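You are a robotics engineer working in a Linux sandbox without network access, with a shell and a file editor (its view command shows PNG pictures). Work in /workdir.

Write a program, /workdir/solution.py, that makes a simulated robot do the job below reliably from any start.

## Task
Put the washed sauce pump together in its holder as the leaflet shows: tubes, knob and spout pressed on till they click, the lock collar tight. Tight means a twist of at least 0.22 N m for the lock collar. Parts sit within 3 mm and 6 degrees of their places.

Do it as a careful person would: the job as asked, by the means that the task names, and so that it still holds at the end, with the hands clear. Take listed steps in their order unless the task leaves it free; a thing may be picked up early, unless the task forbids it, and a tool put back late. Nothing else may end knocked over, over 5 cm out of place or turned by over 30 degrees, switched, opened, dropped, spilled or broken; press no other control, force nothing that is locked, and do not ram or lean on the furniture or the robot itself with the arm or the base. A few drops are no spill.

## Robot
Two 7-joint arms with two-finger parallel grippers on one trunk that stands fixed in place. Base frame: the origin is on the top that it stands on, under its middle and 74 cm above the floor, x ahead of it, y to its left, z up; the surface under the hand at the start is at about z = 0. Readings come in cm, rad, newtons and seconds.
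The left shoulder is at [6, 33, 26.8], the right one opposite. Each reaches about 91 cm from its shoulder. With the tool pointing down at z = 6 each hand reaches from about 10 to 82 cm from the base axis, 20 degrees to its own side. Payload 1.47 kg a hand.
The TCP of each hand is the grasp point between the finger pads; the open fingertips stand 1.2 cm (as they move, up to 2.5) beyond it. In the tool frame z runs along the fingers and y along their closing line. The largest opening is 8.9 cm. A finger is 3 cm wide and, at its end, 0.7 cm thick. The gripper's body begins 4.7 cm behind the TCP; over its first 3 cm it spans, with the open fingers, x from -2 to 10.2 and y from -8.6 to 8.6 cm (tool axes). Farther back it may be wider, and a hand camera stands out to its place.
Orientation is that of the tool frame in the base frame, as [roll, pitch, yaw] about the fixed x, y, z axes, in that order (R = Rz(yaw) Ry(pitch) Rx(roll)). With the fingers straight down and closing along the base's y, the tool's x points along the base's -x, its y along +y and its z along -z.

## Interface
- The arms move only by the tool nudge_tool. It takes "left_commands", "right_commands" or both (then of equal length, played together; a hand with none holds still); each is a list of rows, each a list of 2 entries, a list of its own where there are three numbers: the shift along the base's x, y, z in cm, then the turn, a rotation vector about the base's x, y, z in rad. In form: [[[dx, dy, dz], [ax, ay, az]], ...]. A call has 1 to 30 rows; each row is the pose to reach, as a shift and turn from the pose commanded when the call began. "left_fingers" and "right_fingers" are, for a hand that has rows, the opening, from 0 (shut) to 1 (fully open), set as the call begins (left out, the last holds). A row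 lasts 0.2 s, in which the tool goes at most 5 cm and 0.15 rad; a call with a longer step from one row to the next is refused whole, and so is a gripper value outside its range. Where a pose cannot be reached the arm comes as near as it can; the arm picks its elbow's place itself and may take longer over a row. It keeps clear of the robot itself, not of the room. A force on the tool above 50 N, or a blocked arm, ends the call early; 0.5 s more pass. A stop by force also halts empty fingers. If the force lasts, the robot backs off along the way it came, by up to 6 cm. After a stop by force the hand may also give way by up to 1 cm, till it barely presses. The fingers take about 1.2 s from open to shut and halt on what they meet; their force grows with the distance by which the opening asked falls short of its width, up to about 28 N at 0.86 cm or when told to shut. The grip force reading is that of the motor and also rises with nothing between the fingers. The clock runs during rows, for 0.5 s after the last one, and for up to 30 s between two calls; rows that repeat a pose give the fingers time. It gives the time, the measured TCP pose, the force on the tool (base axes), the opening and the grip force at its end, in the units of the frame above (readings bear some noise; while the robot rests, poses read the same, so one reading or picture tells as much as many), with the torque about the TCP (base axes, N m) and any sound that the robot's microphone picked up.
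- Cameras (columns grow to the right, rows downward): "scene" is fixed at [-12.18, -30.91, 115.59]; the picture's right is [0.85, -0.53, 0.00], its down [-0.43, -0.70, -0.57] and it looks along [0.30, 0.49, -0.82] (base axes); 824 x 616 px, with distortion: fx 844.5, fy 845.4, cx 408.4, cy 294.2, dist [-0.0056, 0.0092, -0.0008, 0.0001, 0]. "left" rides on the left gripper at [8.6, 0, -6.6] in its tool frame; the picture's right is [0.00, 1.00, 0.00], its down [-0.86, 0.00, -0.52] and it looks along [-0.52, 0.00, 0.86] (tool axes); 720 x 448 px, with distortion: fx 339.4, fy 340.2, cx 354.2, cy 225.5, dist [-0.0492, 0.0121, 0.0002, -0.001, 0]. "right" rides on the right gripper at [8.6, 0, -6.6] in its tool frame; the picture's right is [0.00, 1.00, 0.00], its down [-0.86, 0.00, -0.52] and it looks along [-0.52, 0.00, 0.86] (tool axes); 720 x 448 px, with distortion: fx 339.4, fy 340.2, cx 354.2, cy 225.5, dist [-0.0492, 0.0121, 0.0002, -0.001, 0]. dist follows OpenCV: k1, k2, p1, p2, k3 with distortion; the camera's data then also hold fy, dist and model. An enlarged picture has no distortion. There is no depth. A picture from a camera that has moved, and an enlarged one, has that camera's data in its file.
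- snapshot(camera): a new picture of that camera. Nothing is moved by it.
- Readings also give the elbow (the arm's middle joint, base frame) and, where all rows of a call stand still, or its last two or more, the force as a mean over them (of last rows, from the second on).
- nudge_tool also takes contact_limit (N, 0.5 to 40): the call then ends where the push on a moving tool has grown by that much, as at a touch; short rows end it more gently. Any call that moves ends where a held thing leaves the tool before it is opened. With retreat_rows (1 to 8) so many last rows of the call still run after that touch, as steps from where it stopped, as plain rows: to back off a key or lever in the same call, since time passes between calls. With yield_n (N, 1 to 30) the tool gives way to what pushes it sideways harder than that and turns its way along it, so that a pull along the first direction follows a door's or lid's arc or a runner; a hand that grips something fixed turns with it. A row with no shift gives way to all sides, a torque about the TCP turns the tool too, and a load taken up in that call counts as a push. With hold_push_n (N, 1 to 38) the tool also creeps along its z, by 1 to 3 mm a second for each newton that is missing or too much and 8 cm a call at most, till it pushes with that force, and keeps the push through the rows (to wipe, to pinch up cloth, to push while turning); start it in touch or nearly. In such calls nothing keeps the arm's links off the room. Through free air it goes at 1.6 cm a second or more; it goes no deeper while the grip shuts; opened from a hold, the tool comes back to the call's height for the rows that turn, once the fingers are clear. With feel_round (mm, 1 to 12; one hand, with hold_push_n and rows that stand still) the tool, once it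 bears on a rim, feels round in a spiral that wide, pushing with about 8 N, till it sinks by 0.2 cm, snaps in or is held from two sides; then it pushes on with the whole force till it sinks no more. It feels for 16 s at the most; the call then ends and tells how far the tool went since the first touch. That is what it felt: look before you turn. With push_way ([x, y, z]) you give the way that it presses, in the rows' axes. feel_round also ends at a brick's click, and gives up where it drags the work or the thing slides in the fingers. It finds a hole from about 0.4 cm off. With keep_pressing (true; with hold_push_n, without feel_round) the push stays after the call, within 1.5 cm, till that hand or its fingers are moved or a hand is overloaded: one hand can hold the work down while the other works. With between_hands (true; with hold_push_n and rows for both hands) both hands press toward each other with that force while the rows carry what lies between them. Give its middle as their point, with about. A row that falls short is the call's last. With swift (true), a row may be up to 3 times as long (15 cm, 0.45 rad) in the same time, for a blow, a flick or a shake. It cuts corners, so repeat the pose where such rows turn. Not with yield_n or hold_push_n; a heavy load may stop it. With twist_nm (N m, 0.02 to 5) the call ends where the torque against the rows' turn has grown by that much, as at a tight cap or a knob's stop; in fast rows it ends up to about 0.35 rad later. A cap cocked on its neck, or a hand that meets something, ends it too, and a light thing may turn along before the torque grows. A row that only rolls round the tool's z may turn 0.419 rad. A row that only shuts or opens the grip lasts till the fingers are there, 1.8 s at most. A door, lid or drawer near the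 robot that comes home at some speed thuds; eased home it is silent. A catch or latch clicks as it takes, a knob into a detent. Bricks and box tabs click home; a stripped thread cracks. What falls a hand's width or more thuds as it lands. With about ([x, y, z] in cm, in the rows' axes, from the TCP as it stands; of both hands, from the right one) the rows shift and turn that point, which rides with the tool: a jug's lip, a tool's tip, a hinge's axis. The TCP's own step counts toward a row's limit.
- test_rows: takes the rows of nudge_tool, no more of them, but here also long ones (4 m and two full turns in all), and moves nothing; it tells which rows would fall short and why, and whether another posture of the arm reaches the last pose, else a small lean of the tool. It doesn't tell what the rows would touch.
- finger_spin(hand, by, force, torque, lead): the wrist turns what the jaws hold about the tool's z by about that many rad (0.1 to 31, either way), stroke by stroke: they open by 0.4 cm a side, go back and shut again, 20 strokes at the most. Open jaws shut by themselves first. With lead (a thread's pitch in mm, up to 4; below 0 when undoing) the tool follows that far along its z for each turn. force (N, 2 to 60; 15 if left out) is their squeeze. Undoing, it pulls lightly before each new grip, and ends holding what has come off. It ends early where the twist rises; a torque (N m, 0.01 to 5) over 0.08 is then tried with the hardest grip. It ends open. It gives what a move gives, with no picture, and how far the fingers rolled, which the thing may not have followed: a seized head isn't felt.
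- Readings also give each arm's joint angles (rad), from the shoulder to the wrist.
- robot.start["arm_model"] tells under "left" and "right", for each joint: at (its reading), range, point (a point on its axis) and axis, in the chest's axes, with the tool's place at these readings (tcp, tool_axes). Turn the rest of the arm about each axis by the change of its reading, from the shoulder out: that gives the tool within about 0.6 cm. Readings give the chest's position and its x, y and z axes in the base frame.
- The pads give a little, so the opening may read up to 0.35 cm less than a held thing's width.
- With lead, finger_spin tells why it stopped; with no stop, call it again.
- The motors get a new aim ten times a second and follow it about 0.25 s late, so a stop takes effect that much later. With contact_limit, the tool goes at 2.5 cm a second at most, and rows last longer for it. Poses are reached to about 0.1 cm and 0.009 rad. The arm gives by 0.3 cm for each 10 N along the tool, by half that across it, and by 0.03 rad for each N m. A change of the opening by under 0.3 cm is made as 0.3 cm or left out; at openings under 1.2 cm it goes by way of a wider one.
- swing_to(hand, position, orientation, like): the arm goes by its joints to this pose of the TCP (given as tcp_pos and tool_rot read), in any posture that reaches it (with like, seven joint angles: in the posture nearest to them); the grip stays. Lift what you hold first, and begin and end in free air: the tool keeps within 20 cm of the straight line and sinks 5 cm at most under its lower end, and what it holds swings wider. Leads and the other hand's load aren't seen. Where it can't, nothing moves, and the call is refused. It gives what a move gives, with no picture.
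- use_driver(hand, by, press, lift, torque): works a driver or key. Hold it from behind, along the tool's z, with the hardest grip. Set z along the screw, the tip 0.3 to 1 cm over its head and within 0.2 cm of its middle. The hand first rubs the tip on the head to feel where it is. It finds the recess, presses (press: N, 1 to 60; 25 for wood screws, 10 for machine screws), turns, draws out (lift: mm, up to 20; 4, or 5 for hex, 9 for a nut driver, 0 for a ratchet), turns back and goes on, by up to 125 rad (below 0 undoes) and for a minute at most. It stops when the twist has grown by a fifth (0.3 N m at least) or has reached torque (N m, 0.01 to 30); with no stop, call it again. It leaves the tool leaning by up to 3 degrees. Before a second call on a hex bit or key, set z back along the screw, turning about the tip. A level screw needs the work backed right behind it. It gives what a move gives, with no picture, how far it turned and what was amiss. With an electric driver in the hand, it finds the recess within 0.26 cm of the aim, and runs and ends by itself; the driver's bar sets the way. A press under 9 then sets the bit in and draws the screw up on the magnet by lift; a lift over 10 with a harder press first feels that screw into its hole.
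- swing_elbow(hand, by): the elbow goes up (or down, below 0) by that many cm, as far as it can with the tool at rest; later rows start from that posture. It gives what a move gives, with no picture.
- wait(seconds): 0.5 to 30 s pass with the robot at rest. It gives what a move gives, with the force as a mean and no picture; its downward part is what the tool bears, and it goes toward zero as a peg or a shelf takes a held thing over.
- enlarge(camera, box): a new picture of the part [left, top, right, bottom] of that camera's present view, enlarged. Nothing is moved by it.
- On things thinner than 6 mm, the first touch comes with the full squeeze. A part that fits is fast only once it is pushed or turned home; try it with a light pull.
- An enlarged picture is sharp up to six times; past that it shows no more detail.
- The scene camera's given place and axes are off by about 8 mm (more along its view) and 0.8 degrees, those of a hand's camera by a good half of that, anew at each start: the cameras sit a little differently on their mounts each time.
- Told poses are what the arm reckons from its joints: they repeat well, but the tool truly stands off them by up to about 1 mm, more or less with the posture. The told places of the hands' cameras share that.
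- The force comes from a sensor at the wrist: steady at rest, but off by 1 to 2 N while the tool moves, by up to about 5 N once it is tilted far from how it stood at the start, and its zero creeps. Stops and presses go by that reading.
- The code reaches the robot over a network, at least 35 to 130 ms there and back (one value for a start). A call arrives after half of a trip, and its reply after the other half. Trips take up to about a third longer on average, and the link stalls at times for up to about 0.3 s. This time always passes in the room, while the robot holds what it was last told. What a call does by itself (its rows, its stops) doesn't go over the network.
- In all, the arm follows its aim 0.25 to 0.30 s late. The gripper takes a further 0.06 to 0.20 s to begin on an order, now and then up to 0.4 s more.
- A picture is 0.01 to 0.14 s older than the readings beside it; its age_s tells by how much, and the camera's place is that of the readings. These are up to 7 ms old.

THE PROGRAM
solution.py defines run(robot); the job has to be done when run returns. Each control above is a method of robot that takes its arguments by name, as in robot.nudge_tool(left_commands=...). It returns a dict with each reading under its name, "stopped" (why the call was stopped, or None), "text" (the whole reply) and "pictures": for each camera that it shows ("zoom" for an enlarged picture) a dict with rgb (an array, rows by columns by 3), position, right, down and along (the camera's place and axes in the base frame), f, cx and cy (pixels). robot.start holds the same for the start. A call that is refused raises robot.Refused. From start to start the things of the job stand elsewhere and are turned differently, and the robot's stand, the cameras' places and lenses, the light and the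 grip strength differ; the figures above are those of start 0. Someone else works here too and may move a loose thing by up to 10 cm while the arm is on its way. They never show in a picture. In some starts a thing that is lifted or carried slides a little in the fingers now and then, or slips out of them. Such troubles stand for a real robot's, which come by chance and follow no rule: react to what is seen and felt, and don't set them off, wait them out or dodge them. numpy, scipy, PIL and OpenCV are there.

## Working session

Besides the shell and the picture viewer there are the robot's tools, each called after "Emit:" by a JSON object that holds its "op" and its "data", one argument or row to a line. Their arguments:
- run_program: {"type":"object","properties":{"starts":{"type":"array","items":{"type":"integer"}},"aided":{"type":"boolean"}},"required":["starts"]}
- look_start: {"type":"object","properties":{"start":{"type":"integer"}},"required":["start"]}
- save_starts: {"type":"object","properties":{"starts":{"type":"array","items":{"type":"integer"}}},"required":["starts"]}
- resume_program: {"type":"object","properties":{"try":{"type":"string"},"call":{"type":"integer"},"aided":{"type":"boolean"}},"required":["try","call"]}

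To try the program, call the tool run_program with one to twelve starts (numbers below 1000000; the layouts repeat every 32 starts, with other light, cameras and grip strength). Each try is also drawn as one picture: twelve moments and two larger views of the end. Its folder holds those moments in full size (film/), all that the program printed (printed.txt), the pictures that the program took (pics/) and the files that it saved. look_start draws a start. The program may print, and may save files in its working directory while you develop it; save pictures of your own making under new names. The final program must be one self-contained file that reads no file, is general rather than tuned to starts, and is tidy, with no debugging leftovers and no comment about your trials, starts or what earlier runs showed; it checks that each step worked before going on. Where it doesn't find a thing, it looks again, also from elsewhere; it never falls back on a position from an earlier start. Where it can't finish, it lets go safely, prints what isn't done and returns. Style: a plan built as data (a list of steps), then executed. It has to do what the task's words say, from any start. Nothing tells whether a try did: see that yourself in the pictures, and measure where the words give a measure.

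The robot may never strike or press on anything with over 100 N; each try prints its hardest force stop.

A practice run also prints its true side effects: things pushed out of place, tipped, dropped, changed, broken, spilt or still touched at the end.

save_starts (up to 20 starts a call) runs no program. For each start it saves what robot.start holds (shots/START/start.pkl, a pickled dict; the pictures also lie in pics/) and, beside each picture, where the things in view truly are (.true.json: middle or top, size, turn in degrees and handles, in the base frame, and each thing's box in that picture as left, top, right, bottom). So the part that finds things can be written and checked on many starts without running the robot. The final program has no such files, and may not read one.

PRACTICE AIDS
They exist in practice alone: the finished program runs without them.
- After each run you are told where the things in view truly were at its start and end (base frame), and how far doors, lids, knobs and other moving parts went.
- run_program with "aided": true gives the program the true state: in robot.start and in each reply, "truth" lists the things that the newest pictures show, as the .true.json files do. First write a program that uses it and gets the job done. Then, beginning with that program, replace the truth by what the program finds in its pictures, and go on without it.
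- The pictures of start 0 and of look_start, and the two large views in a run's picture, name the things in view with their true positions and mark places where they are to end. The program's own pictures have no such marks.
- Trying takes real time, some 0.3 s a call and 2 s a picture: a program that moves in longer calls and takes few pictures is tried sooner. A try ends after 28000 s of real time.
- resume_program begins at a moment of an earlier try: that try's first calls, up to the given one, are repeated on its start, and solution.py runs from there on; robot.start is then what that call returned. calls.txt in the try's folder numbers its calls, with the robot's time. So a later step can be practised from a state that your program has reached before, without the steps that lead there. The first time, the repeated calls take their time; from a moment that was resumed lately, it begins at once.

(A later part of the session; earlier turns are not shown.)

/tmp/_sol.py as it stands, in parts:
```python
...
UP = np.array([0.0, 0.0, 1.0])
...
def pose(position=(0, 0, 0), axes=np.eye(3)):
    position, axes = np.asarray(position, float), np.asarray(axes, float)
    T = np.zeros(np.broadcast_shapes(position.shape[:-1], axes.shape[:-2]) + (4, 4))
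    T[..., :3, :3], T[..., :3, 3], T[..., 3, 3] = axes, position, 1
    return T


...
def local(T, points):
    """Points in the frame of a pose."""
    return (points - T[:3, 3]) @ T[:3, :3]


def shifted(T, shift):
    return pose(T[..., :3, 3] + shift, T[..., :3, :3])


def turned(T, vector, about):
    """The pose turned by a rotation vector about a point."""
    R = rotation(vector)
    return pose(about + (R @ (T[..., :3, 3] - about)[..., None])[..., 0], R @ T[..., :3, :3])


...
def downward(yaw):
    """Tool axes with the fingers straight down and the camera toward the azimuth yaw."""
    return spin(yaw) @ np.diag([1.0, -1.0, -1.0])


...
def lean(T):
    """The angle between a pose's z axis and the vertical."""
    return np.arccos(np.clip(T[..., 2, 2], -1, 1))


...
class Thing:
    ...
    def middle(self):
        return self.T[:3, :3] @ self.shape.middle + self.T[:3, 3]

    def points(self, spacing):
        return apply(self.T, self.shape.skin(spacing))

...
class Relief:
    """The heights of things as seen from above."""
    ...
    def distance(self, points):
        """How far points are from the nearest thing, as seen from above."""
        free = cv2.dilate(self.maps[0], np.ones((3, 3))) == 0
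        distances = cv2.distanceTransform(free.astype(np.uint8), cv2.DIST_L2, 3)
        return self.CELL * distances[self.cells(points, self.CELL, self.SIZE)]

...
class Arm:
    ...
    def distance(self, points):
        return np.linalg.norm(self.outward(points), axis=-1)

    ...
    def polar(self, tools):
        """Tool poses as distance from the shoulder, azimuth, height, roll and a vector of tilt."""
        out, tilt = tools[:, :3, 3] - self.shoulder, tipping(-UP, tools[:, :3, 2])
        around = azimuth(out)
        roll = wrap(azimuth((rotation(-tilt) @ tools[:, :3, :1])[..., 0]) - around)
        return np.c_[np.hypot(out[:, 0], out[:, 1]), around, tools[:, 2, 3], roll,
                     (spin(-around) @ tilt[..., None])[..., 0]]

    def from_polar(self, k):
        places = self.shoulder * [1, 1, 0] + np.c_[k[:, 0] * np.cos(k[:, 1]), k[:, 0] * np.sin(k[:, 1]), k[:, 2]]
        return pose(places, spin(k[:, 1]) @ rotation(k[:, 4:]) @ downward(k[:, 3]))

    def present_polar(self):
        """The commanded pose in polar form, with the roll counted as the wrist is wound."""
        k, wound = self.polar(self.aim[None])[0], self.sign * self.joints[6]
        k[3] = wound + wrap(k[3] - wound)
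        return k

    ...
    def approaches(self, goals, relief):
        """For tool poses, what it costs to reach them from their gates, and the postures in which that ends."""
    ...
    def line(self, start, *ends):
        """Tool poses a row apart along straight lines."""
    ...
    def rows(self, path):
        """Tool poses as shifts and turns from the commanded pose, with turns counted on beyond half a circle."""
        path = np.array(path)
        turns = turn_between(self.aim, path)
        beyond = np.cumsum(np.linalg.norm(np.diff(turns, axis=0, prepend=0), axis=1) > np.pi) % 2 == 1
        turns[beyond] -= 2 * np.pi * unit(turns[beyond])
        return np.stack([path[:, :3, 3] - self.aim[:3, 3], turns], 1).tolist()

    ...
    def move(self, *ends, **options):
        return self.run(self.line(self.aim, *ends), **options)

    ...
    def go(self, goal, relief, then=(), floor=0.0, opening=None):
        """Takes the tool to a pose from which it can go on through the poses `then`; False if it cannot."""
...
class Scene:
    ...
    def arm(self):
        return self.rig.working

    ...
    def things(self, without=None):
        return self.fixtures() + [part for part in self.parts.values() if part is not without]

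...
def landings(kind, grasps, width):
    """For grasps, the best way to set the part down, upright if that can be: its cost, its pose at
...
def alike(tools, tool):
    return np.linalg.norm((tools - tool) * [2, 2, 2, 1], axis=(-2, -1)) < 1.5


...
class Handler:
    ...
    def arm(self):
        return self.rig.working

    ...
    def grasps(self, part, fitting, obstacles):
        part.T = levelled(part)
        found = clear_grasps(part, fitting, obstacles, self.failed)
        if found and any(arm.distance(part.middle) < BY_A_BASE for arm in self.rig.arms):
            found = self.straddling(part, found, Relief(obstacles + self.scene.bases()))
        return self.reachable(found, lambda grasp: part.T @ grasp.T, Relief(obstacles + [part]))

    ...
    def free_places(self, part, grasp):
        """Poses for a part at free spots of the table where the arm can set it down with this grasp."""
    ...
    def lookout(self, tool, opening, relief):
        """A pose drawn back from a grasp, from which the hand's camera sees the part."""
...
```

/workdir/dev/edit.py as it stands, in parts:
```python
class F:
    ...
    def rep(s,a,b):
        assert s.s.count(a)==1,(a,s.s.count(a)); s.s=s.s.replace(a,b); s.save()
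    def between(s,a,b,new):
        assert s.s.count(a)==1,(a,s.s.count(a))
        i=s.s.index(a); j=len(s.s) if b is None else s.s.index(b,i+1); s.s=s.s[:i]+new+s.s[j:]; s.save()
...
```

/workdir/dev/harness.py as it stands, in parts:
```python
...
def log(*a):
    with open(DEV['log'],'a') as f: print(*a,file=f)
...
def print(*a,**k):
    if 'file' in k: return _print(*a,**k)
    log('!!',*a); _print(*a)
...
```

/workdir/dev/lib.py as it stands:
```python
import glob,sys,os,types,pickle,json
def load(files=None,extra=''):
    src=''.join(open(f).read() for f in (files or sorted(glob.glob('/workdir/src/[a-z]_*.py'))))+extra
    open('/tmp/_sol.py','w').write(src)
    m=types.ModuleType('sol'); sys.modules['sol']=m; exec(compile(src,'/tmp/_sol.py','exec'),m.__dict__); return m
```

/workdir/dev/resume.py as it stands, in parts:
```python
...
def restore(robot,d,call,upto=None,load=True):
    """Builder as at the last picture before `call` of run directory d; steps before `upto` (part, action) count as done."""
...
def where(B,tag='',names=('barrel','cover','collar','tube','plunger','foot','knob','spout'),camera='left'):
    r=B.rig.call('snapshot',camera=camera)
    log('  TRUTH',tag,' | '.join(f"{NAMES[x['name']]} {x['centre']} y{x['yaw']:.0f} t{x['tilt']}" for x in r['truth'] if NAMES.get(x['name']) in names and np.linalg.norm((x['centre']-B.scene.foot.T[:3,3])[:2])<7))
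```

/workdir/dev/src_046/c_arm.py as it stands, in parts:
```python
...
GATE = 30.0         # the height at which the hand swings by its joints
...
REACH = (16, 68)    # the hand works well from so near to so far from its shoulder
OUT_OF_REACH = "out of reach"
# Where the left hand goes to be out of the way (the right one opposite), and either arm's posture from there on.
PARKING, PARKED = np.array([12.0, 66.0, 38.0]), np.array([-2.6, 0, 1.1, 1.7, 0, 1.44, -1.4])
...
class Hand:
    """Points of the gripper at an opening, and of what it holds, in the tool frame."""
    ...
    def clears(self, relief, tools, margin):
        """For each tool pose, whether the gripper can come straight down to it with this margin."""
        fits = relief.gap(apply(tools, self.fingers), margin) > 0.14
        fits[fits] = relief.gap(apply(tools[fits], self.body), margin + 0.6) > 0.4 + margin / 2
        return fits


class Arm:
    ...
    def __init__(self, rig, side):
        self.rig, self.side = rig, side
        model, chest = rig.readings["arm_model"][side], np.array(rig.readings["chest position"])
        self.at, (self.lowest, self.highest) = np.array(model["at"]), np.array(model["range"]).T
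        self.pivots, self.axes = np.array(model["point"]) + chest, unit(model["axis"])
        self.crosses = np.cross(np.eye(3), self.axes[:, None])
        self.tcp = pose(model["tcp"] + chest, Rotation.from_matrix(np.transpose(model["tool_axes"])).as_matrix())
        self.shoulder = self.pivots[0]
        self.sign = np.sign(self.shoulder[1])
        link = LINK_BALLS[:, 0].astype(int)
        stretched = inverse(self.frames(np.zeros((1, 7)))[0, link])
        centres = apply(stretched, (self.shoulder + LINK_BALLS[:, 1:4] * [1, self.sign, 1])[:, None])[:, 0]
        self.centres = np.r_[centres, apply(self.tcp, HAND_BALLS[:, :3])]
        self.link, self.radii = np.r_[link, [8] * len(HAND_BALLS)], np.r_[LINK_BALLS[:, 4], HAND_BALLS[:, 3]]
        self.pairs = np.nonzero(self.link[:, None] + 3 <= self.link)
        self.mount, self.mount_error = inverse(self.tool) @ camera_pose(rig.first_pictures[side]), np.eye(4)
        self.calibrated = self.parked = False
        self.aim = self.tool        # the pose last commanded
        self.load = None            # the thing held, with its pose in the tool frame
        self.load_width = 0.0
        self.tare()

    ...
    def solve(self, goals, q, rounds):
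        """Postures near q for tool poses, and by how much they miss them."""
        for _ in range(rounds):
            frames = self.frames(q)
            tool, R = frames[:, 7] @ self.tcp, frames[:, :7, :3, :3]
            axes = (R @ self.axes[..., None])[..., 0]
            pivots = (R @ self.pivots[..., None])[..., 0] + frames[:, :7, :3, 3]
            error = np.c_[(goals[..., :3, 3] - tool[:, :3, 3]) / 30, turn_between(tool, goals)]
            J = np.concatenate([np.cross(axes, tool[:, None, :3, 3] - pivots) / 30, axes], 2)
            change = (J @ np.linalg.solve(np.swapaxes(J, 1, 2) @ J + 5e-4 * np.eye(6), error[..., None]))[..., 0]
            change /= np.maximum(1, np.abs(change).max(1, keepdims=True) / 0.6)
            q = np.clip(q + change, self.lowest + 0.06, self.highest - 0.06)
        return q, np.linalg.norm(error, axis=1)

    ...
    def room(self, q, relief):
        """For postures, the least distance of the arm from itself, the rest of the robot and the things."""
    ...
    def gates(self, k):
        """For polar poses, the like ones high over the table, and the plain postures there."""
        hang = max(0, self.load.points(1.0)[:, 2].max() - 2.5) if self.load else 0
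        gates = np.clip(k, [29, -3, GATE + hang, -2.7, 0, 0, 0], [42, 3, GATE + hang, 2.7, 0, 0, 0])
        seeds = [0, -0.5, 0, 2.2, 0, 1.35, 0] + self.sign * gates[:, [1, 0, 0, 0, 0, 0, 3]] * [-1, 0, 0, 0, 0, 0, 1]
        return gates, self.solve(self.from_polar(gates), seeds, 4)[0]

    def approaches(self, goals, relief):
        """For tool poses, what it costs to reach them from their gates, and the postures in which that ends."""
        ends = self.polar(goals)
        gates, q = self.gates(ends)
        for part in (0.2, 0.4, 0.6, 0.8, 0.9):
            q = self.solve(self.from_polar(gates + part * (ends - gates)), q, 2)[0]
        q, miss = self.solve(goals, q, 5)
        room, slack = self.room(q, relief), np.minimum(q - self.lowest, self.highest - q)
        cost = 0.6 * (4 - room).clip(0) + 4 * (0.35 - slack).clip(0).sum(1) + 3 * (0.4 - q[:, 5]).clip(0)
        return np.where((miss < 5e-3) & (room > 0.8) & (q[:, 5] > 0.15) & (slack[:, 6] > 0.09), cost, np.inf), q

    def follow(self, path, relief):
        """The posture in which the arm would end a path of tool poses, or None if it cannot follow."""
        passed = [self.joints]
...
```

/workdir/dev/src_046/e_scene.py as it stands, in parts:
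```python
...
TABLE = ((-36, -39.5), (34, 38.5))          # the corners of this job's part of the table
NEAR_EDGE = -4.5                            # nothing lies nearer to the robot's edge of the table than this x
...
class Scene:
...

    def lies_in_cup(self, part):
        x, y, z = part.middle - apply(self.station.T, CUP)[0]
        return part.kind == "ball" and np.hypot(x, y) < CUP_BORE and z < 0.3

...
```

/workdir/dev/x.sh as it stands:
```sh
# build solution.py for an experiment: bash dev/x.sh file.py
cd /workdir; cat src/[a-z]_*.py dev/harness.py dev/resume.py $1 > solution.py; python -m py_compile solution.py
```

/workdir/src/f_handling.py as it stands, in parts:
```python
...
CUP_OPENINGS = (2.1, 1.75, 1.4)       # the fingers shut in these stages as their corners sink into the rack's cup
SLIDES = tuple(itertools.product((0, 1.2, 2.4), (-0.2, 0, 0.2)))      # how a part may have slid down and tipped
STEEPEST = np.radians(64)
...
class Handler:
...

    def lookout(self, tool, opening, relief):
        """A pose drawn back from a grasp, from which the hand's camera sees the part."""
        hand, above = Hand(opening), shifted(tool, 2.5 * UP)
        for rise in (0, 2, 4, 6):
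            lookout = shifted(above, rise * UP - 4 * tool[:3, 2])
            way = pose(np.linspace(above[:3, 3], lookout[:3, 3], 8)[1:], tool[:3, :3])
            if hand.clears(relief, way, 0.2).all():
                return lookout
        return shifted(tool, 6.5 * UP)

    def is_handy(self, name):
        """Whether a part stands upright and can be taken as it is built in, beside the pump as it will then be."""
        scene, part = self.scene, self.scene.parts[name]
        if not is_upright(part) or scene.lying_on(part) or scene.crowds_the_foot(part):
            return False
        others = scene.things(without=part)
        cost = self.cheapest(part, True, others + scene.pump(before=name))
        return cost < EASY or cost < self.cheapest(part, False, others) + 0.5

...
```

```bash
cd /workdir; cat > /tmp/d236.py <<'E'
import sys; sys.path.insert(0,'dev')
import lib,rec,numpy as np,itertools,time
np.set_printoptions(precision=2,suppress=True,linewidth=200)
S=lib.load(); R=rec.Run('runs/048_start236',S)
print(sorted(R.states)[25:60])
for n in [n for n in sorted(R.states) if n>150][:9:3]:
    B,v,truth=R.at(n); sc=B.scene; H=B.handler
    if 'plunger' not in sc.parts: continue
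    print(n,sc.station.T[:2,3],{k:p.middle.round(0).tolist() for k,p in sc.parts.items()})
    p=sc.parts['plunger']; tried=[]
    for c,g in itertools.islice(H.grasps(p,False,sc.things(without=p)),400):
        tool=p.T@g.T
        if len(tried)<15 and not any(S.alike(tool,o) for o in tried):
            tried.append(tool); L=S.landings('plunger',g.T[None],g.width)
            t0=time.time(); pl=list(H.free_places(p,g))
            print(f' {c:.1f} w{g.width} tilt {np.degrees(np.pi-S.lean(tool)):.0f} lands {np.degrees(S.lean(L[1][0])):.0f} tooltilt {np.degrees(np.pi-S.lean(L[1][0]@g.T)):.0f} z {(L[1][0]@g.T)[2,3]:.1f} places',len(pl),f'{time.time()-t0:.1f}s')
E
python /tmp/d236.py; sed -n 1,60p dev/topdown.py
```

```text
[153, 159, 168, 174, 180, 188, 194, 200, 208, 214, 220, 228, 234, 240, 248, 254, 260, 269, 275, 281, 289, 295, 301, 310, 316, 322, 330, 336, 342, 352, 398, 402, 406, 410, 414]
153 [30.05  1.52] {'tube': [45.0, 17.0, 7.0], 'knob': [20.0, -10.0, 1.0], 'spout': [31.0, -18.0, 2.0], 'plunger': [16.0, 19.0, 1.0], 'ring 1': [41.0, -10.0, 1.0], 'ring 2': [38.0, -33.0, 1.0], 'collar': [5.0, -13.0, 1.0], 'spring': [35.0, 20.0, 3.0], 'ball 1': [30.0, 3.0, 3.0], 'ball 2': [30.0, -2.0, 3.0], 'cover': [17.0, 8.0, 0.0], 'barrel': [17.0, -19.0, 5.0]}
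 11.6 w2.9 tilt 9 lands 96 tooltilt 9 z 3.5 places 261 0.2s
 11.6 w2.9 tilt 9 lands 96 tooltilt 9 z 3.5 places 263 0.2s
 12.5 w1.0 tilt 24 lands 96 tooltilt 24 z 3.2 places 254 0.3s
 12.5 w1.0 tilt 24 lands 96 tooltilt 24 z 3.2 places 242 0.2s
 12.5 w1.0 tilt 24 lands 96 tooltilt 24 z 3.4 places 254 0.3s
 13.4 w2.9 tilt 39 lands 96 tooltilt 39 z 3.3 places 134 0.2s
 13.9 w2.9 tilt 16 lands 96 tooltilt 6 z 3.5 places 324 0.2s
 13.9 w2.9 tilt 16 lands 96 tooltilt 6 z 3.5 places 318 0.3s
 14.2 w1.0 tilt 39 lands 96 tooltilt 39 z 3.2 places 155 0.3s
 14.5 w1.0 tilt 17 lands 96 tooltilt 9 z 3.3 places 290 0.3s
 14.8 w1.0 tilt 16 lands 96 tooltilt 6 z 3.3 places 342 0.3s
 15.5 w1.0 tilt 17 lands 96 tooltilt 9 z 3.3 places 329 0.3s
 15.5 w1.0 tilt 17 lands 96 tooltilt 9 z 3.3 places 315 0.2s
 16.4 w1.0 tilt 39 lands 96 tooltilt 39 z 3.6 places 149 0.2s
174 [30.05  1.52] {'tube': [45.0, 17.0, 7.0], 'knob': [20.0, -10.0, 1.0], 'spout': [31.0, -18.0, 2.0], 'ring 1': [41.0, -10.0, 1.0], 'ring 2': [38.0, -33.0, 1.0], 'collar': [5.0, -13.0, 1.0], 'spring': [35.0, 20.0, 3.0], 'ball 1': [30.0, 3.0, 3.0], 'ball 2': [30.0, -2.0, 3.0], 'cover': [17.0, 8.0, 0.0], 'barrel': [17.0, -19.0, 5.0], 'plunger': [37.0, -18.0, 1.0]}
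 4.1 w1.0 tilt 36 lands 0 tooltilt 60 z 4.3 places 86 0.3s
 10.4 w1.0 tilt 6 lands 96 tooltilt 6 z 2.9 places 343 0.2s
 10.4 w1.0 tilt 6 lands 96 tooltilt 6 z 2.9 places 371 0.2s
 10.5 w1.0 tilt 6 lands 96 tooltilt 6 z 3.1 places 297 0.2s
 10.5 w1.0 tilt 6 lands 96 tooltilt 6 z 3.1 places 322 0.3s
 10.8 w1.0 tilt 6 lands 96 tooltilt 6 z 2.9 places 264 0.2s
 10.8 w1.0 tilt 6 lands 96 tooltilt 6 z 2.9 places 322 0.3s
 10.9 w2.9 tilt 6 lands 96 tooltilt 6 z 3.5 places 373 0.3s
 10.9 w2.9 tilt 6 lands 96 tooltilt 6 z 3.5 places 323 0.3s
 12.1 w2.9 tilt 24 lands 96 tooltilt 24 z 3.4 places 192 0.3s
 12.1 w2.9 tilt 24 lands 96 tooltilt 24 z 3.4 places 195 0.2s
 12.1 w1.0 tilt 24 lands 96 tooltilt 24 z 3.2 places 229 0.3s
 12.1 w1.0 tilt 24 lands 96 tooltilt 24 z 3.2 places 231 0.3s
 12.3 w2.9 tilt 21 lands 96 tooltilt 21 z 3.1 places 264 0.3s
 12.3 w2.9 tilt 21 lands 96 tooltilt 21 z 3.1 places 266 0.2s
194 [30.05  1.52] {'tube': [45.0, 17.0, 7.0], 'knob': [20.0, -10.0, 1.0], 'spout': [31.0, -18.0, 2.0], 'ring 1': [41.0, -10.0, 1.0], 'ring 2': [38.0, -33.0, 1.0], 'collar': [5.0, -13.0, 1.0], 'spring': [35.0, 20.0, 3.0], 'ball 1': [30.0, 3.0, 3.0], 'ball 2': [30.0, -2.0, 3.0], 'cover': [17.0, 8.0, 0.0], 'barrel': [17.0, -19.0, 5.0], 'plunger': [38.0, -14.0, 1.0]}
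 3.7 w1.0 tilt 36 lands 0 tooltilt 60 z 4.3 places 83 0.3s
 10.4 w1.0 tilt 6 lands 96 tooltilt 6 z 2.9 places 281 0.2s
 10.4 w1.0 tilt 6 lands 96 tooltilt 6 z 2.9 places 332 0.2s
 10.5 w1.0 tilt 6 lands 96 tooltilt 6 z 3.1 places 317 0.3s
 10.7 w1.0 tilt 9 lands 96 tooltilt 9 z 2.9 places 320 0.3s
 10.8 w1.0 tilt 6 lands 96 tooltilt 6 z 2.9 places 324 0.2s
 10.9 w1.0 tilt 6 lands 96 tooltilt 6 z 3.1 places 351 0.2s
 11.1 w2.9 tilt 6 lands 96 tooltilt 6 z 3.2 places 339 0.2s
 11.3 w2.9 tilt 9 lands 96 tooltilt 9 z 3.2 places 275 0.2s
 11.7 w2.9 tilt 9 lands 96 tooltilt 9 z 3.1 places 235 0.2s
 11.9 w2.9 tilt 6 lands 96 tooltilt 6 z 3.5 places 322 0.2s
 12.4 w1.0 tilt 21 lands 96 tooltilt 21 z 3.4 places 277 0.2s
 12.5 w1.0 tilt 9 lands 96 tooltilt 9 z 2.9 places 222 0.2s
 12.5 w2.9 tilt 36 lands 96 tooltilt 36 z 3.2 places 134 0.2s
 12.7 w1.0 tilt 9 lands 96 tooltilt 9 z 2.9 places 314 0.2s
__n=__name__; __name__='x'; exec(open('/workdir/dev/plantest.py').read()); __name__=__n
COL={'ball':(0,0,255),'barrel':(160,160,160),'tube':(200,200,120),'spring':(255,120,255),'plunger':(0,220,255),'cover':(30,30,30),'collar':(255,255,255),'ring':(0,200,0),'knob':(0,0,200),'spout':(90,40,0),'station':(200,120,60),'foot':(220,220,220),'leaflet':(150,190,190),'mast':(90,60,40),'neighbour':(0,160,160),'base':(240,240,240)}
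def topdown(sc,label='',extra=(),k=5,x0=-8,x1=66):
    y1=sc.station.T[1,3]+42; y0=y1-86
    im=np.full((int((x1-x0)*k),int((y1-y0)*k),3),110,np.uint8)
    P=[(t.points(0.14 if k>8 else 0.3),COL.get(t.kind,(255,0,255))) for t in [*sc.things(),*sc.bases(),*extra]]
    pts=np.concatenate([p for p,_ in P]); col=np.concatenate([np.tile(c,(len(p),1)) for p,c in P]); o=np.argsort(pts[:,2])
    pts,col=pts[o],col[o]; r=((x1-pts[:,0])*k).astype(int); c=((y1-pts[:,1])*k).astype(int); ok=(r>=0)&(c>=0)&(r<im.shape[0]-1)&(c<im.shape[1]-1)
    for dr,dc in((1,1),(1,0),(0,1),(0,0)): im[r[ok]+dr,c[ok]+dc]=col[ok]
    cv2.putText(im,str(label),(4,18),0,0.6,(0,255,255),2); return im
if __name__=='__main__':
    cv2.imwrite('/tmp/td.png',montage([topdown(scene_for(int(s)).scene,s) for s in sys.argv[1:]],4))
```

```bash
cd /workdir; cat > /tmp/d236b.py <<'E'
import sys; sys.path.insert(0,'dev')
import lib,rec,numpy as np,itertools,time
np.set_printoptions(precision=2,suppress=True,linewidth=200)
S=lib.load(); R=rec.Run('runs/048_start236',S)
for n in (174,194,214):
    B,v,truth=R.at(n); sc=B.scene; H=B.handler
    p=sc.parts['plunger']; relief=S.Relief(sc.things())
    for c,g in itertools.islice(H.grasps(p,False,sc.things(without=p)),2):
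        tool=p.T@g.T; lo=H.lookout(tool,g.opening,relief)
        costs,q=H.arm.approaches(np.array([lo,S.shifted(tool,2.5*S.UP),tool]),relief)
        print(n,f'{c:.1f}',tool[:3,3],tool[:3,2],costs,'\n',q,H.arm.distance(tool[:3,3]))
E
python /tmp/d236b.py; sed -n '174,182p;' <(grep -v "shown\|  fit" runs/048_start236/log.txt | awk '$1>=174 && $1<=180') | cut -c1-200;  awk '($1>=174 && $1<=180) || ($1>=194 && $1<=200)' runs/048_start236/log.txt | cut -c1-260; grep -n "^356" runs/048_start236/log.txt | cut -c1-400
```

```text
174 4.1 [ 37.33 -17.31   3.3 ] [ 0.1   0.58 -0.81] [inf  0.  0.] 
 [[ 1.19  1.58 -0.19  0.01 -0.18  2.18 -0.69]
 [ 1.16  1.2  -0.01  0.69 -0.33  1.79 -0.57]
 [ 1.16  1.23 -0.01  0.7  -0.33  1.75 -0.56]] 59.27672395014362
174 10.4 [ 37.39 -16.93   2.92] [ 0.02  0.1  -0.99] [0. 0. 0.] 
 [[ 1.04  0.61  0.    1.57 -0.08  1.04 -0.66]
 [ 1.03  0.66 -0.    1.61 -0.08  0.95 -0.66]
 [ 1.03  0.7  -0.    1.61 -0.08  0.9  -0.66]] 58.9853636018826
194 3.7 [ 37.54 -14.16   3.3 ] [-0.45  0.37 -0.81] [inf  0.  0.] 
 [[0.9  1.43 0.03 0.16 0.12 2.17 0.26]
 [0.92 1.24 0.01 0.58 0.14 1.93 0.24]
 [0.92 1.27 0.01 0.61 0.13 1.88 0.23]] 56.74048630526361
194 10.4 [ 39.94 -16.15   2.85] [-0.08  0.07 -0.99] [0. 0. 0.] 
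 [[ 0.96  0.66 -0.    1.49  0.03  1.1   0.25]
 [ 0.96  0.7   0.    1.53  0.03  1.01  0.25]
 [ 0.96  0.74  0.    1.54  0.03  0.96  0.25]] 59.737204925059444
214 3.6 [ 37.03 -13.59   3.14] [-0.49  0.33 -0.81] [inf  0.  0.] 
 [[0.88 1.51 0.1  0.01 0.11 2.21 0.37]
 [0.9  1.11 0.   0.82 0.18 1.8  0.29]
 [0.9  1.15 0.   0.83 0.18 1.76 0.28]] 55.98669734154626
214 3.7 [ 35.8  -12.75   3.3 ] [-0.49  0.33 -0.81] [0. 0. 0.] 
 [[ 0.89  1.17  0.01  0.62  0.18  1.95  0.31]
 [ 0.91  1.02 -0.01  1.    0.19  1.73  0.28]
 [ 0.91  1.05 -0.    1.01  0.18  1.69  0.28]] 54.60784924290548
174 enlarge camera=left box=[149, 0, 568, 260]
175 t253 nul 2  p 38.13 -12.53 14.53 r -3.137 -0.16 -1.746 F -0.2 -0.2 -0.1 M 0.04 -0.03 0.01 w 4.43  
176 t254 nul 1 fingers=0.34 p 38.12 -12.55 14.51 r -3.136 -0.161 -1.749 F -0.1 -0.2 -0.2 M 0.04 -0.02 0.0 w 3.05  
178 t256 nul 6  p 37.27 -17.33 9.49 r -3.141 0.105 -1.739 F -0.1 -0.3 0.2 M 0.04 -0.01 0.01 w 3.05  
180 enlarge camera=left box=[156, 56, 562, 309]
194 enlarge camera=left box=[158, 58, 562, 309]
195 t277 nul 2  p 37.62 -14.11 14.52 r -3.14 0.105 -0.693 F -0.2 -0.2 -0.4 M 0.04 -0.03 0.01 w 2.57  
196 t278 nul 1 fingers=0.34 p 37.64 -14.13 14.55 r -3.14 0.105 -0.693 F -0.2 -0.1 -0.1 M 0.01 -0.02 0.01 w 2.97  
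198 t280 nul 5  p 40.37 -16.41 9.42 r -3.14 0.105 -0.693 F 0.1 -0.4 0.2 M 0.06 0.0 0.01 w 2.97  
200 enlarge camera=left box=[187, 134, 529, 347]
410:356 t476 nul 3  p 34.93 -19.54 8.06 r 3.138 -1.054 0.9 F -0.3 0.0 0.0 M 0.02 -0.02 0.0 w 2.59  {'left hand out of reach, approached as far as the arm can': 'row 3 (row 3: the arm is stretched; short by 1.8 cm and 0.0 rad)'}
```

```bash
cd /workdir; cat > dev/x9.py <<'E'

def run(robot):
    B=restore(robot,'048_start239',232,load=False); arm=B.arm; relief=Relief(B.scene.things())
    for (x,y,z,tilt) in ((45,42.3,16,0.0),(30,10,22,0.0),(36,52,20,0.3)):
      for sgn in (1,-1):
        k=arm.polar(pose((x,y,z),downward(0.0))[None]); k[0,3]=sgn*2.7; k[0,5]=tilt
        g=arm.from_polar(k)[0]
        if not arm.go(g,relief,floor=12): log('no go'); continue
        path=[turned(g,sgn*a*UP,g[:3,3]) for a in np.arange(0.08,1.0,0.08)]
        r=robot.test_rows(left_commands=arm.rows(path)); log('TEST',x,y,sgn,r['text'][:300].replace('\n',' '))
        for p in path[1:10]:
            st=arm.run(arm.line(arm.aim,p)); log('   roll',arm.present_polar()[3].round(2),arm.joints,st)
            if st: break
        arm.move(g)
E
bash dev/x.sh dev/x9.py; grep -n "^23[0-3]" runs/048_start239/calls.txt | cut -c1-150
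```

```text
230:230 332.1 s nudge_tool
231:231 333.2 s wait
232:232 333.4 s snapshot
233:233 342.0 s nudge_tool
```

Emit:
{"op": "resume_program", "data": {
  "try": "048_start239",
  "call": 60,
  "aided": true
}}

```text
start 239: the program ran to its end; ended at 187 s after 84 calls; force stops 0; side effects: none; picture: runs/049_start239/film.png
truly, at the start (base frame, cm): valve ball middle [38.4, 65.8, 0.7], turned 77.0 degrees; valve ball middle [13.2, 53.5, 0.7], turned 86.0 degrees; return spring middle [16.7, 28.3, 2.3], turned 108.0 degrees; plunger middle [25.4, 37.1, 1.0], turned 133.0 degrees; pump cover middle [47.2, 37.3, 1.3], turned -88.0 degrees; portion ring middle [36.4, 18.6, 0.6], turned 5.0 degrees; pump barrel middle [35.7, 32.8, 2.0], turned -173.0 degrees; outlet tube middle [44.5, 47.5, 6.8], turned -90.0 degrees; lock collar middle [23.5, 12.9, 0.9], turned 133.0 degrees; red knob middle [18.7, -3.1, 1.5], turned -113.0 degrees; swivel spout middle [41.4, 7.6, 1.6], turned 161.0 degrees; sauce pump leaflet middle [61.4, 31.5, 13.3], turned -90.0 degrees; valve foot middle [30.0, 31.5, 2.3], turned -90.0 degrees; brass rinse nozzle middle [40.0, -11.5, 1.8], turned -90.0 degrees; grey wash jet middle [35.0, -11.5, 1.8], turned -90.0 degrees; grey wash jet middle [45.0, -11.5, 1.8], turned -90.0 degrees
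truly, at the end (base frame, cm): valve ball middle [38.4, 65.8, 0.7], turned 77.0 degrees; valve ball middle [13.2, 53.5, 0.7], turned 86.0 degrees; return spring middle [16.7, 28.3, 2.3], turned 108.0 degrees; plunger middle [25.4, 37.1, 1.0], turned 133.0 degrees; pump cover middle [47.2, 37.3, 1.3], turned -88.0 degrees; portion ring middle [36.4, 18.6, 0.6], turned 5.0 degrees; pump barrel middle [35.7, 32.8, 2.0], turned -173.0 degrees; outlet tube middle [44.5, 47.5, 6.8], turned -90.0 degrees; lock collar middle [23.5, 12.9, 0.9], turned 133.0 degrees; red knob middle [18.7, -3.1, 1.5], turned -113.0 degrees; swivel spout middle [41.4, 7.6, 1.6], turned 161.0 degrees; valve foot middle [30.0, 31.5, 2.3], turned -90.0 degrees; sauce pump leaflet middle [61.4, 31.5, 13.3], turned -90.0 degrees
```

```bash
cd /workdir; grep "TEST\|roll\|no go" runs/049_start239/log.txt | cut -c1-330
```

```text
TEST 45 42.3 1 every row is in reach
   roll 2.86 [-1.03 -0.19  0.78  2.4   0.18  0.9   2.72] None
   roll 2.94 [-1.04 -0.19  0.79  2.4   0.18  0.9   2.79] None
   roll 3.02 [-1.05 -0.2   0.79  2.4   0.19  0.9   2.87] None
   roll 3.1 [-1.06 -0.2   0.8   2.4   0.19  0.9   2.95] None
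   roll 3.18 [-1.06 -0.2   0.81  2.4   0.19  0.9   3.03] None
   roll 3.26 [-1.23 -0.24  0.96  2.39  0.26  0.91  3.05] None
   roll 3.34 [-1.39 -0.31  1.11  2.39  0.35  0.93  3.06] None
   roll 3.42 [-1.5  -0.4   1.2   2.38  0.46  0.97  3.06] None
   roll 3.5 [-1.58 -0.49  1.26  2.37  0.56  1.01  3.06] None
TEST 45 42.3 -1 every row is in reach
   roll -2.86 [-0.67 -0.15  0.42  2.4   0.08  0.88 -2.92] None
   roll -2.94 [-0.66 -0.15  0.41  2.4   0.08  0.88 -3.  ] None
   roll -3.02 [-0.49 -0.14  0.25  2.4   0.05  0.88 -3.06] None
   roll -3.1 [ 0.08 -0.14 -0.31  2.4  -0.06  0.89 -3.06] None
   roll -3.18 [ 0.52 -0.19 -0.74  2.4  -0.16  0.89 -3.05] None
   roll -3.26 [ 0.77 -0.25 -0.98  2.39 -0.26  0.91 -3.05] None
   roll -3.34 [ 0.93 -0.32 -1.13  2.39 -0.36  0.93 -3.06] None
   roll -3.42 [ 1.03 -0.41 -1.21  2.38 -0.46  0.97 -3.06] None
   roll -3.5 [ 1.11 -0.5  -1.27  2.37 -0.57  1.02 -3.06] None
TEST 30 10 1 every row is in reach
   roll 2.86 [ 0.53 -0.47  0.21  2.5   0.11  1.11  2.76] None
   roll 2.94 [ 0.51 -0.47  0.23  2.5   0.12  1.11  2.84] None
   roll 3.02 [ 0.49 -0.47  0.24  2.5   0.13  1.11  2.91] None
   roll 3.1 [ 0.47 -0.48  0.26  2.5   0.14  1.11  2.98] None
   roll 3.18 [ 0.46 -0.48  0.27  2.5   0.14  1.11  3.05] None
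   roll 3.26 [ 0.29 -0.51  0.42  2.5   0.23  1.13  3.06] None
   roll 3.34 [ 0.12 -0.55  0.56  2.49  0.32  1.15  3.06] None
   roll 3.42 [-0.02 -0.61  0.68  2.49  0.41  1.18  3.06] None
   roll 3.5 [-0.15 -0.68  0.78  2.48  0.49  1.22  3.06] None
TEST 30 10 -1 every row is in reach
   roll -2.86 [ 1.03 -0.48 -0.24  2.5  -0.12  1.11 -2.76] None
   roll -2.94 [ 1.04 -0.48 -0.25  2.5  -0.13  1.11 -2.82] None
   roll -3.02 [ 1.06 -0.48 -0.27  2.51 -0.14  1.11 -2.9 ] None
   roll -3.1 [ 1.08 -0.48 -0.28  2.5  -0.14  1.11 -2.97] None
   roll -3.18 [ 1.09 -0.48 -0.29  2.5  -0.15  1.11 -3.05] None
   roll -3.26 [ 1.25 -0.51 -0.43  2.5  -0.23  1.13 -3.05] None
   roll -3.34 [ 1.41 -0.56 -0.57  2.49 -0.31  1.15 -3.06] None
   roll -3.42 [ 1.56 -0.61 -0.69  2.49 -0.41  1.19 -3.06] None
   roll -3.5 [ 1.69 -0.68 -0.79  2.48 -0.49  1.23 -3.06] None
TEST 36 52 1 every row is in reach
   roll 2.86 [ 0.02 -0.13 -0.59  2.21 -0.02  1.34  2.88] None
   roll 2.94 [ 0.01 -0.13 -0.59  2.21  0.    1.34  2.94] None
   roll 3.02 [ 0.08 -0.15 -0.67  2.22  0.    1.33  3.01] None
   roll 3.1 [-0.04 -0.14 -0.57  2.23  0.04  1.32  3.06] None
   roll 3.18 [-0.59 -0.13 -0.04  2.24  0.12  1.31  3.06] None
   roll 3.26 [-1.14 -0.15  0.47  2.24  0.21  1.32  3.06] None
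   roll 3.34 [-1.49 -0.21  0.78  2.25  0.29  1.33  3.05] None
   roll 3.42 [-1.68 -0.27  0.94  2.26  0.37  1.34  3.05] None
   roll 3.5 [-1.81 -0.34  1.03  2.27  0.46  1.36  3.06] None
TEST 36 52 -1 every row is in reach
   roll -2.86 [-1.07 -0.12  0.51  2.21  0.02  1.34 -2.88] None
   roll -2.94 [-1.16 -0.13  0.61  2.21  0.01  1.33 -2.94] None
   roll -3.02 [-1.14 -0.14  0.61  2.22 -0.01  1.33 -3.01] None
   roll -3.1 [-1.04 -0.14  0.52  2.23 -0.04  1.32 -3.06] None
   roll -3.18 [-0.47 -0.13 -0.02  2.24 -0.12  1.31 -3.06] None
   roll -3.26 [ 0.05 -0.16 -0.51  2.24 -0.21  1.32 -3.05] None
   roll -3.34 [ 0.37 -0.21 -0.79  2.25 -0.29  1.33 -3.05] None
   roll -3.42 [ 0.56 -0.28 -0.95  2.26 -0.38  1.34 -3.06] None
   roll -3.5 [ 0.69 -0.35 -1.04  2.26 -0.46  1.37 -3.05] None
```

```bash
cd /workdir; cp -r src dev/src_048; cat dev/plantest.py; cat dev/edit.py; cat > /tmp/ed.py <<'E'
import sys; sys.path.insert(0,'dev')
from edit import F
c=F('c_arm.py')
c.rep('''OUT_OF_REACH = "out of reach"
''','''FULL_ROLL = 3.4     # so far the hand can roll: beyond its last joint's range, the arm helps by swinging its elbow
OUT_OF_REACH = "out of reach"
''')
c.rep('''        self.pivots, self.axes =''','''        self.easy_roll, self.lowest[6], self.highest[6] = self.highest[6] - 0.09, -FULL_ROLL, FULL_ROLL
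        self.pivots, self.axes =''')
c.rep('''        room, slack = self.room(q, relief), np.minimum(q - self.lowest, self.highest - q)
        cost = 0.6 * (4 - room).clip(0) + 4 * (0.35 - slack).clip(0).sum(1) + 3 * (0.4 - q[:, 5]).clip(0)
        return np.where((miss < 5e-3) & (room > 0.8) & (q[:, 5] > 0.15) & (slack[:, 6] > 0.09), cost, np.inf), q
''','''        room, slack = self.room(q, relief), np.minimum(q - self.lowest, self.highest - q)
        slack[:, 6] = self.easy_roll + 0.09 - np.abs(q[:, 6])
        cost = (0.6 * (4 - room).clip(0) + 4 * (0.35 - slack).clip(0).sum(1) + 3 * (0.4 - q[:, 5]).clip(0)
                + 5 * (slack[:, 6] < 0.09))
        return np.where((miss < 5e-3) & (room > 0.8) & (q[:, 5] > 0.15), cost, np.inf), q
''')
E
grep -n "self.pivots, self.axes" src/c_arm.py
```

```text
exec(open('/workdir/dev/vis.py').read())
def scene_for(s):
    d=rundir(s); R=FakeRobot(d); B=Builder(R); sc=B.scene
    f=pickle.load(open(f'/workdir/dev/found/{s}.pkl','rb'))
    if 'readings' not in f:
        f['readings']={k:v for k,v in pics(d)[-1]['readings'].items() if k!='pictures'}; pickle.dump(f,open(f'/workdir/dev/found/{s}.pkl','wb'))
    B.rig.readings.update(f['readings']); B.arm.aim=B.arm.tool; B.rig.readings['right_joint angles']=PARKED
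    sc.station,sc.foot=Thing('station',f['station']),Thing('foot',f['station']); sc.leaflets=[Thing('leaflet',f['leaflet'])]
    sc.parts={n:Thing(*p) for n,p in f['parts'].items()}
    return B
def simulate(B,label,verbose=True):
    sc,H=B.scene,B.handler; out=[]; t0=time.time(); st={}
    def take(name,fitting):
        part=sc.parts[name]
        for c,g in itertools.islice(H.grasps(part,False,sc.things(without=part)),40):
            rel=Relief(sc.things()); tool=part.T@g.T
            if B.arm.approaches(np.array([H.lookout(tool,g.opening,rel),shifted(tool,2.5*UP)]),rel)[0].max()==np.inf: continue
            pl=next(H.good_places(part,g),None)
            if pl is not None:
                out.append(f"{name} {np.degrees(lean(part.T)):.0f}>{np.degrees(lean(pl)):.0f} c{c:.1f} g{(g.opening-g.width)/2:.1f} t{np.degrees(np.pi-lean(part.T@g.T)):.0f}/{np.degrees(np.pi-lean(pl@g.T)):.0f}"+(f' w{g.width}' if g.width!=FITTING[part.kind][0] else ''))
                part.T=pl; return True
        out.append(f'({name} none)'); return False
    H.take=take; H.fish_out=lambda n:sc.parts[n].__setattr__("T",pose((20,sc.station.T[1,3]-30,0))) or True; H.set_down=lambda:None; H.locate=lambda n:None
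    for step in PLAN[1:-1]:
        try:
            if step.action=='clear_foot': B.clear_foot(step); continue
            H.make_handy(step.part)
            if step.onto: sc.parts[step.part].T=sc.seat(step.part); sc.built.add(step.part)
            elif step.part==PLAN[[p.action for p in PLAN].index('press_on')-1].part: out.append('#')
        except (Trouble,KeyError) as e: out.append(f'**{e}**'); break
    bad='**' in ''.join(out)
    print(label,f'{time.time()-t0:.0f}s',' | '.join(out) if verbose or bad else len(out)-1,flush=True); return bad
if __name__=='__main__':
    for s in sys.argv[1:]: simulate(scene_for(int(s)),s)
class F:
    def __init__(s,p): s.p='/workdir/src/'+p; s.s=open(s.p).read()
    def rep(s,a,b):
        assert s.s.count(a)==1,(a,s.s.count(a)); s.s=s.s.replace(a,b); s.save()
    def between(s,a,b,new):
        assert s.s.count(a)==1,(a,s.s.count(a))
        i=s.s.index(a); j=len(s.s) if b is None else s.s.index(b,i+1); s.s=s.s[:i]+new+s.s[j:]; s.save()
    def save(s): open(s.p,'w').write(s.s)
79:        self.pivots, self.axes = np.array(model["point"]) + chest, unit(model["axis"])
```

```bash
cd /workdir; cat > /tmp/ed.py <<'E'
import sys; sys.path.insert(0,'dev')
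from edit import F
c=F('c_arm.py')
c.rep('''OUT_OF_REACH = "out of reach"
''','''INWARD = 1.25       # the hand swings no farther round its shoulder toward the pole between the arms
OUT_OF_REACH = "out of reach"
# How far within its range each joint is kept.  The hand can roll beyond the last one's, as the arm swings its elbow.
JOINT_MARGINS = np.array([0.06] * 6 + [-0.35])
''')
c.rep('self.lowest + 0.06, self.highest - 0.06)','self.lowest + JOINT_MARGINS, self.highest - JOINT_MARGINS)')
c.rep('''        cost = 0.6 * (4 - room).clip(0) + 4 * (0.35 - slack).clip(0).sum(1) + 3 * (0.4 - q[:, 5]).clip(0)
        return np.where((miss < 5e-3) & (room > 0.8) & (q[:, 5] > 0.15) & (slack[:, 6] > 0.09), cost, np.inf), q
''','''        cost = (0.6 * (4 - room).clip(0) + 4 * (0.35 - slack).clip(0).sum(1) + 3 * (0.4 - q[:, 5]).clip(0)
                + 6 * (slack[:, 6] < 0.09))
        return np.where((miss < 5e-3) & (room > 0.8) & (q[:, 5] > 0.15), cost, np.inf), q
''')
c.rep('''        gates = np.clip(k, [29, -3, GATE + hang, -2.7, 0, 0, 0], [42, 3, GATE + hang, 2.7, 0, 0, 0])
''','''        first, last = sorted((-self.sign * INWARD, self.sign * 3))
        gates = np.clip(k, [29, first, GATE + hang, -2.7, 0, 0, 0], [42, last, GATE + hang, 2.7, 0, 0, 0])
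''')
e=F('e_scene.py')
e.rep('''    def lies_in_cup(self, part):''','''    def inland(self, points):
        """How far points are from the table's open edges."""
        return np.minimum(points[..., 0] - NEAR_EDGE, TABLE[1][1] - local(self.station.T, points)[..., 1])

    def lies_in_cup(self, part):''')
f=F('f_handling.py')
f.between('    def lookout(self','    def is_handy','''    def lookout(self, tool, opening, relief):
        """A pose drawn back from a grasp as room and reach allow, from which the hand's camera sees the part."""
        hand, above = Hand(opening), shifted(tool, 2.5 * UP)
        lookouts = shifted(above, LOOKOUTS @ [UP, -tool[:3, 2]])
        for (_, back), lookout, cost in zip(LOOKOUTS, lookouts, self.arm.approaches(lookouts, relief)[0]):
            way = pose(np.linspace(above[:3, 3], lookout[:3, 3], 8)[1:], tool[:3, :3])
            if cost < np.inf and (not back or hand.clears(relief, way, 0.2).all()):
                return lookout
        return above

''')
f.rep('''SLIDES = ''','''LOOKOUTS = np.array([(0, 4), (2, 4), (4, 4), (6, 4), (4, 0), (1.5, 0)])     # how far up and back from over a grasp
SLIDES = ''')
E
python /tmp/ed.py; python /tmp/d236b.py | grep "^[12]";  python /tmp/d239.py | sed -n '/-----/,$p' | grep roll; grep -n "shoves\|SHOVE" src/*.py
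```

```text
174 4.1 [ 37.33 -17.31   3.3 ] [ 0.1   0.58 -0.81] [0. 0. 0.] 
174 10.4 [ 37.39 -16.93   2.92] [ 0.02  0.1  -0.99] [0. 0. 0.] 
194 3.7 [ 37.54 -14.16   3.3 ] [-0.45  0.37 -0.81] [0. 0. 0.] 
194 10.4 [ 39.94 -16.15   2.85] [-0.08  0.07 -0.99] [0. 0. 0.] 
214 3.6 [ 37.03 -13.59   3.14] [-0.49  0.33 -0.81] [0. 0. 0.] 
214 3.7 [ 35.8  -12.75   3.3 ] [-0.49  0.33 -0.81] [0. 0. 0.] 
1.7 2.26 [47.77 42.3   3.83] [ 0.07  0.01 -1.  ] [-0.99 -0.11 -0.07] roll 3.03 [7.27 7.27 7.27] places True
2.1 2.26 [47.66 42.29  3.92] [ 0.21  0.02 -0.98] [-0.97 -0.11 -0.21] roll 3.03 [7.09 7.4  1.6 ] places True
3.2 2.26 [47.08 42.22  3.97] [ 0.53  0.06 -0.85] [0.84 0.09 0.53] roll -0.11 [inf inf inf] places True
3.6 2.26 [47.39 42.26  3.99] [ 0.37  0.04 -0.93] [0.92 0.1  0.37] roll -0.11 [0.58  inf  inf] places True
2.1 6.26 [48.62 34.61  3.46] [ 0.21  0.02 -0.98] [-0.97 -0.11 -0.21] roll -3.07 [7.29 7.66 7.87] places True
3.2 6.26 [48.19 34.56  3.57] [ 0.53  0.06 -0.85] [0.84 0.09 0.53] roll 0.07 [inf inf inf] places True
2.1 6.26 [48.66 34.61  3.36] [ 0.07  0.01 -1.  ] [-0.99 -0.11 -0.07] roll -3.07 [7.41 7.42 7.41] places True
src/f_handling.py:49:SHOVE = 6.0         # so far a part is pushed where no grasp fits
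src/f_handling.py:167:def clear_shoves(part, obstacles, count=8000):
src/f_handling.py:170:    lanes = points + steps(0, SHOVE, 0.5)[:, None, None] * ways[:, None, None]
src/f_handling.py:184:    for along in steps(0, SHOVE + 1.5, 0.6):
src/f_handling.py:187:    return [(costs[k], (tools[k], shifted(tools[k], (SHOVE + 1.5) * ways[k]))) for k in keep]
src/f_handling.py:252:    def shoves(self, part):
src/f_handling.py:254:        shoves = [(cost + self.remoteness(ends[1][:3, 3]), ends) for cost, ends in clear_shoves(part, others)]
src/f_handling.py:255:        return self.reachable(shoves, lambda ends: ends[0], Relief(others))
src/f_handling.py:450:        for _, (start, end) in itertools.islice(self.shoves(scene.parts[name]), 12):
```

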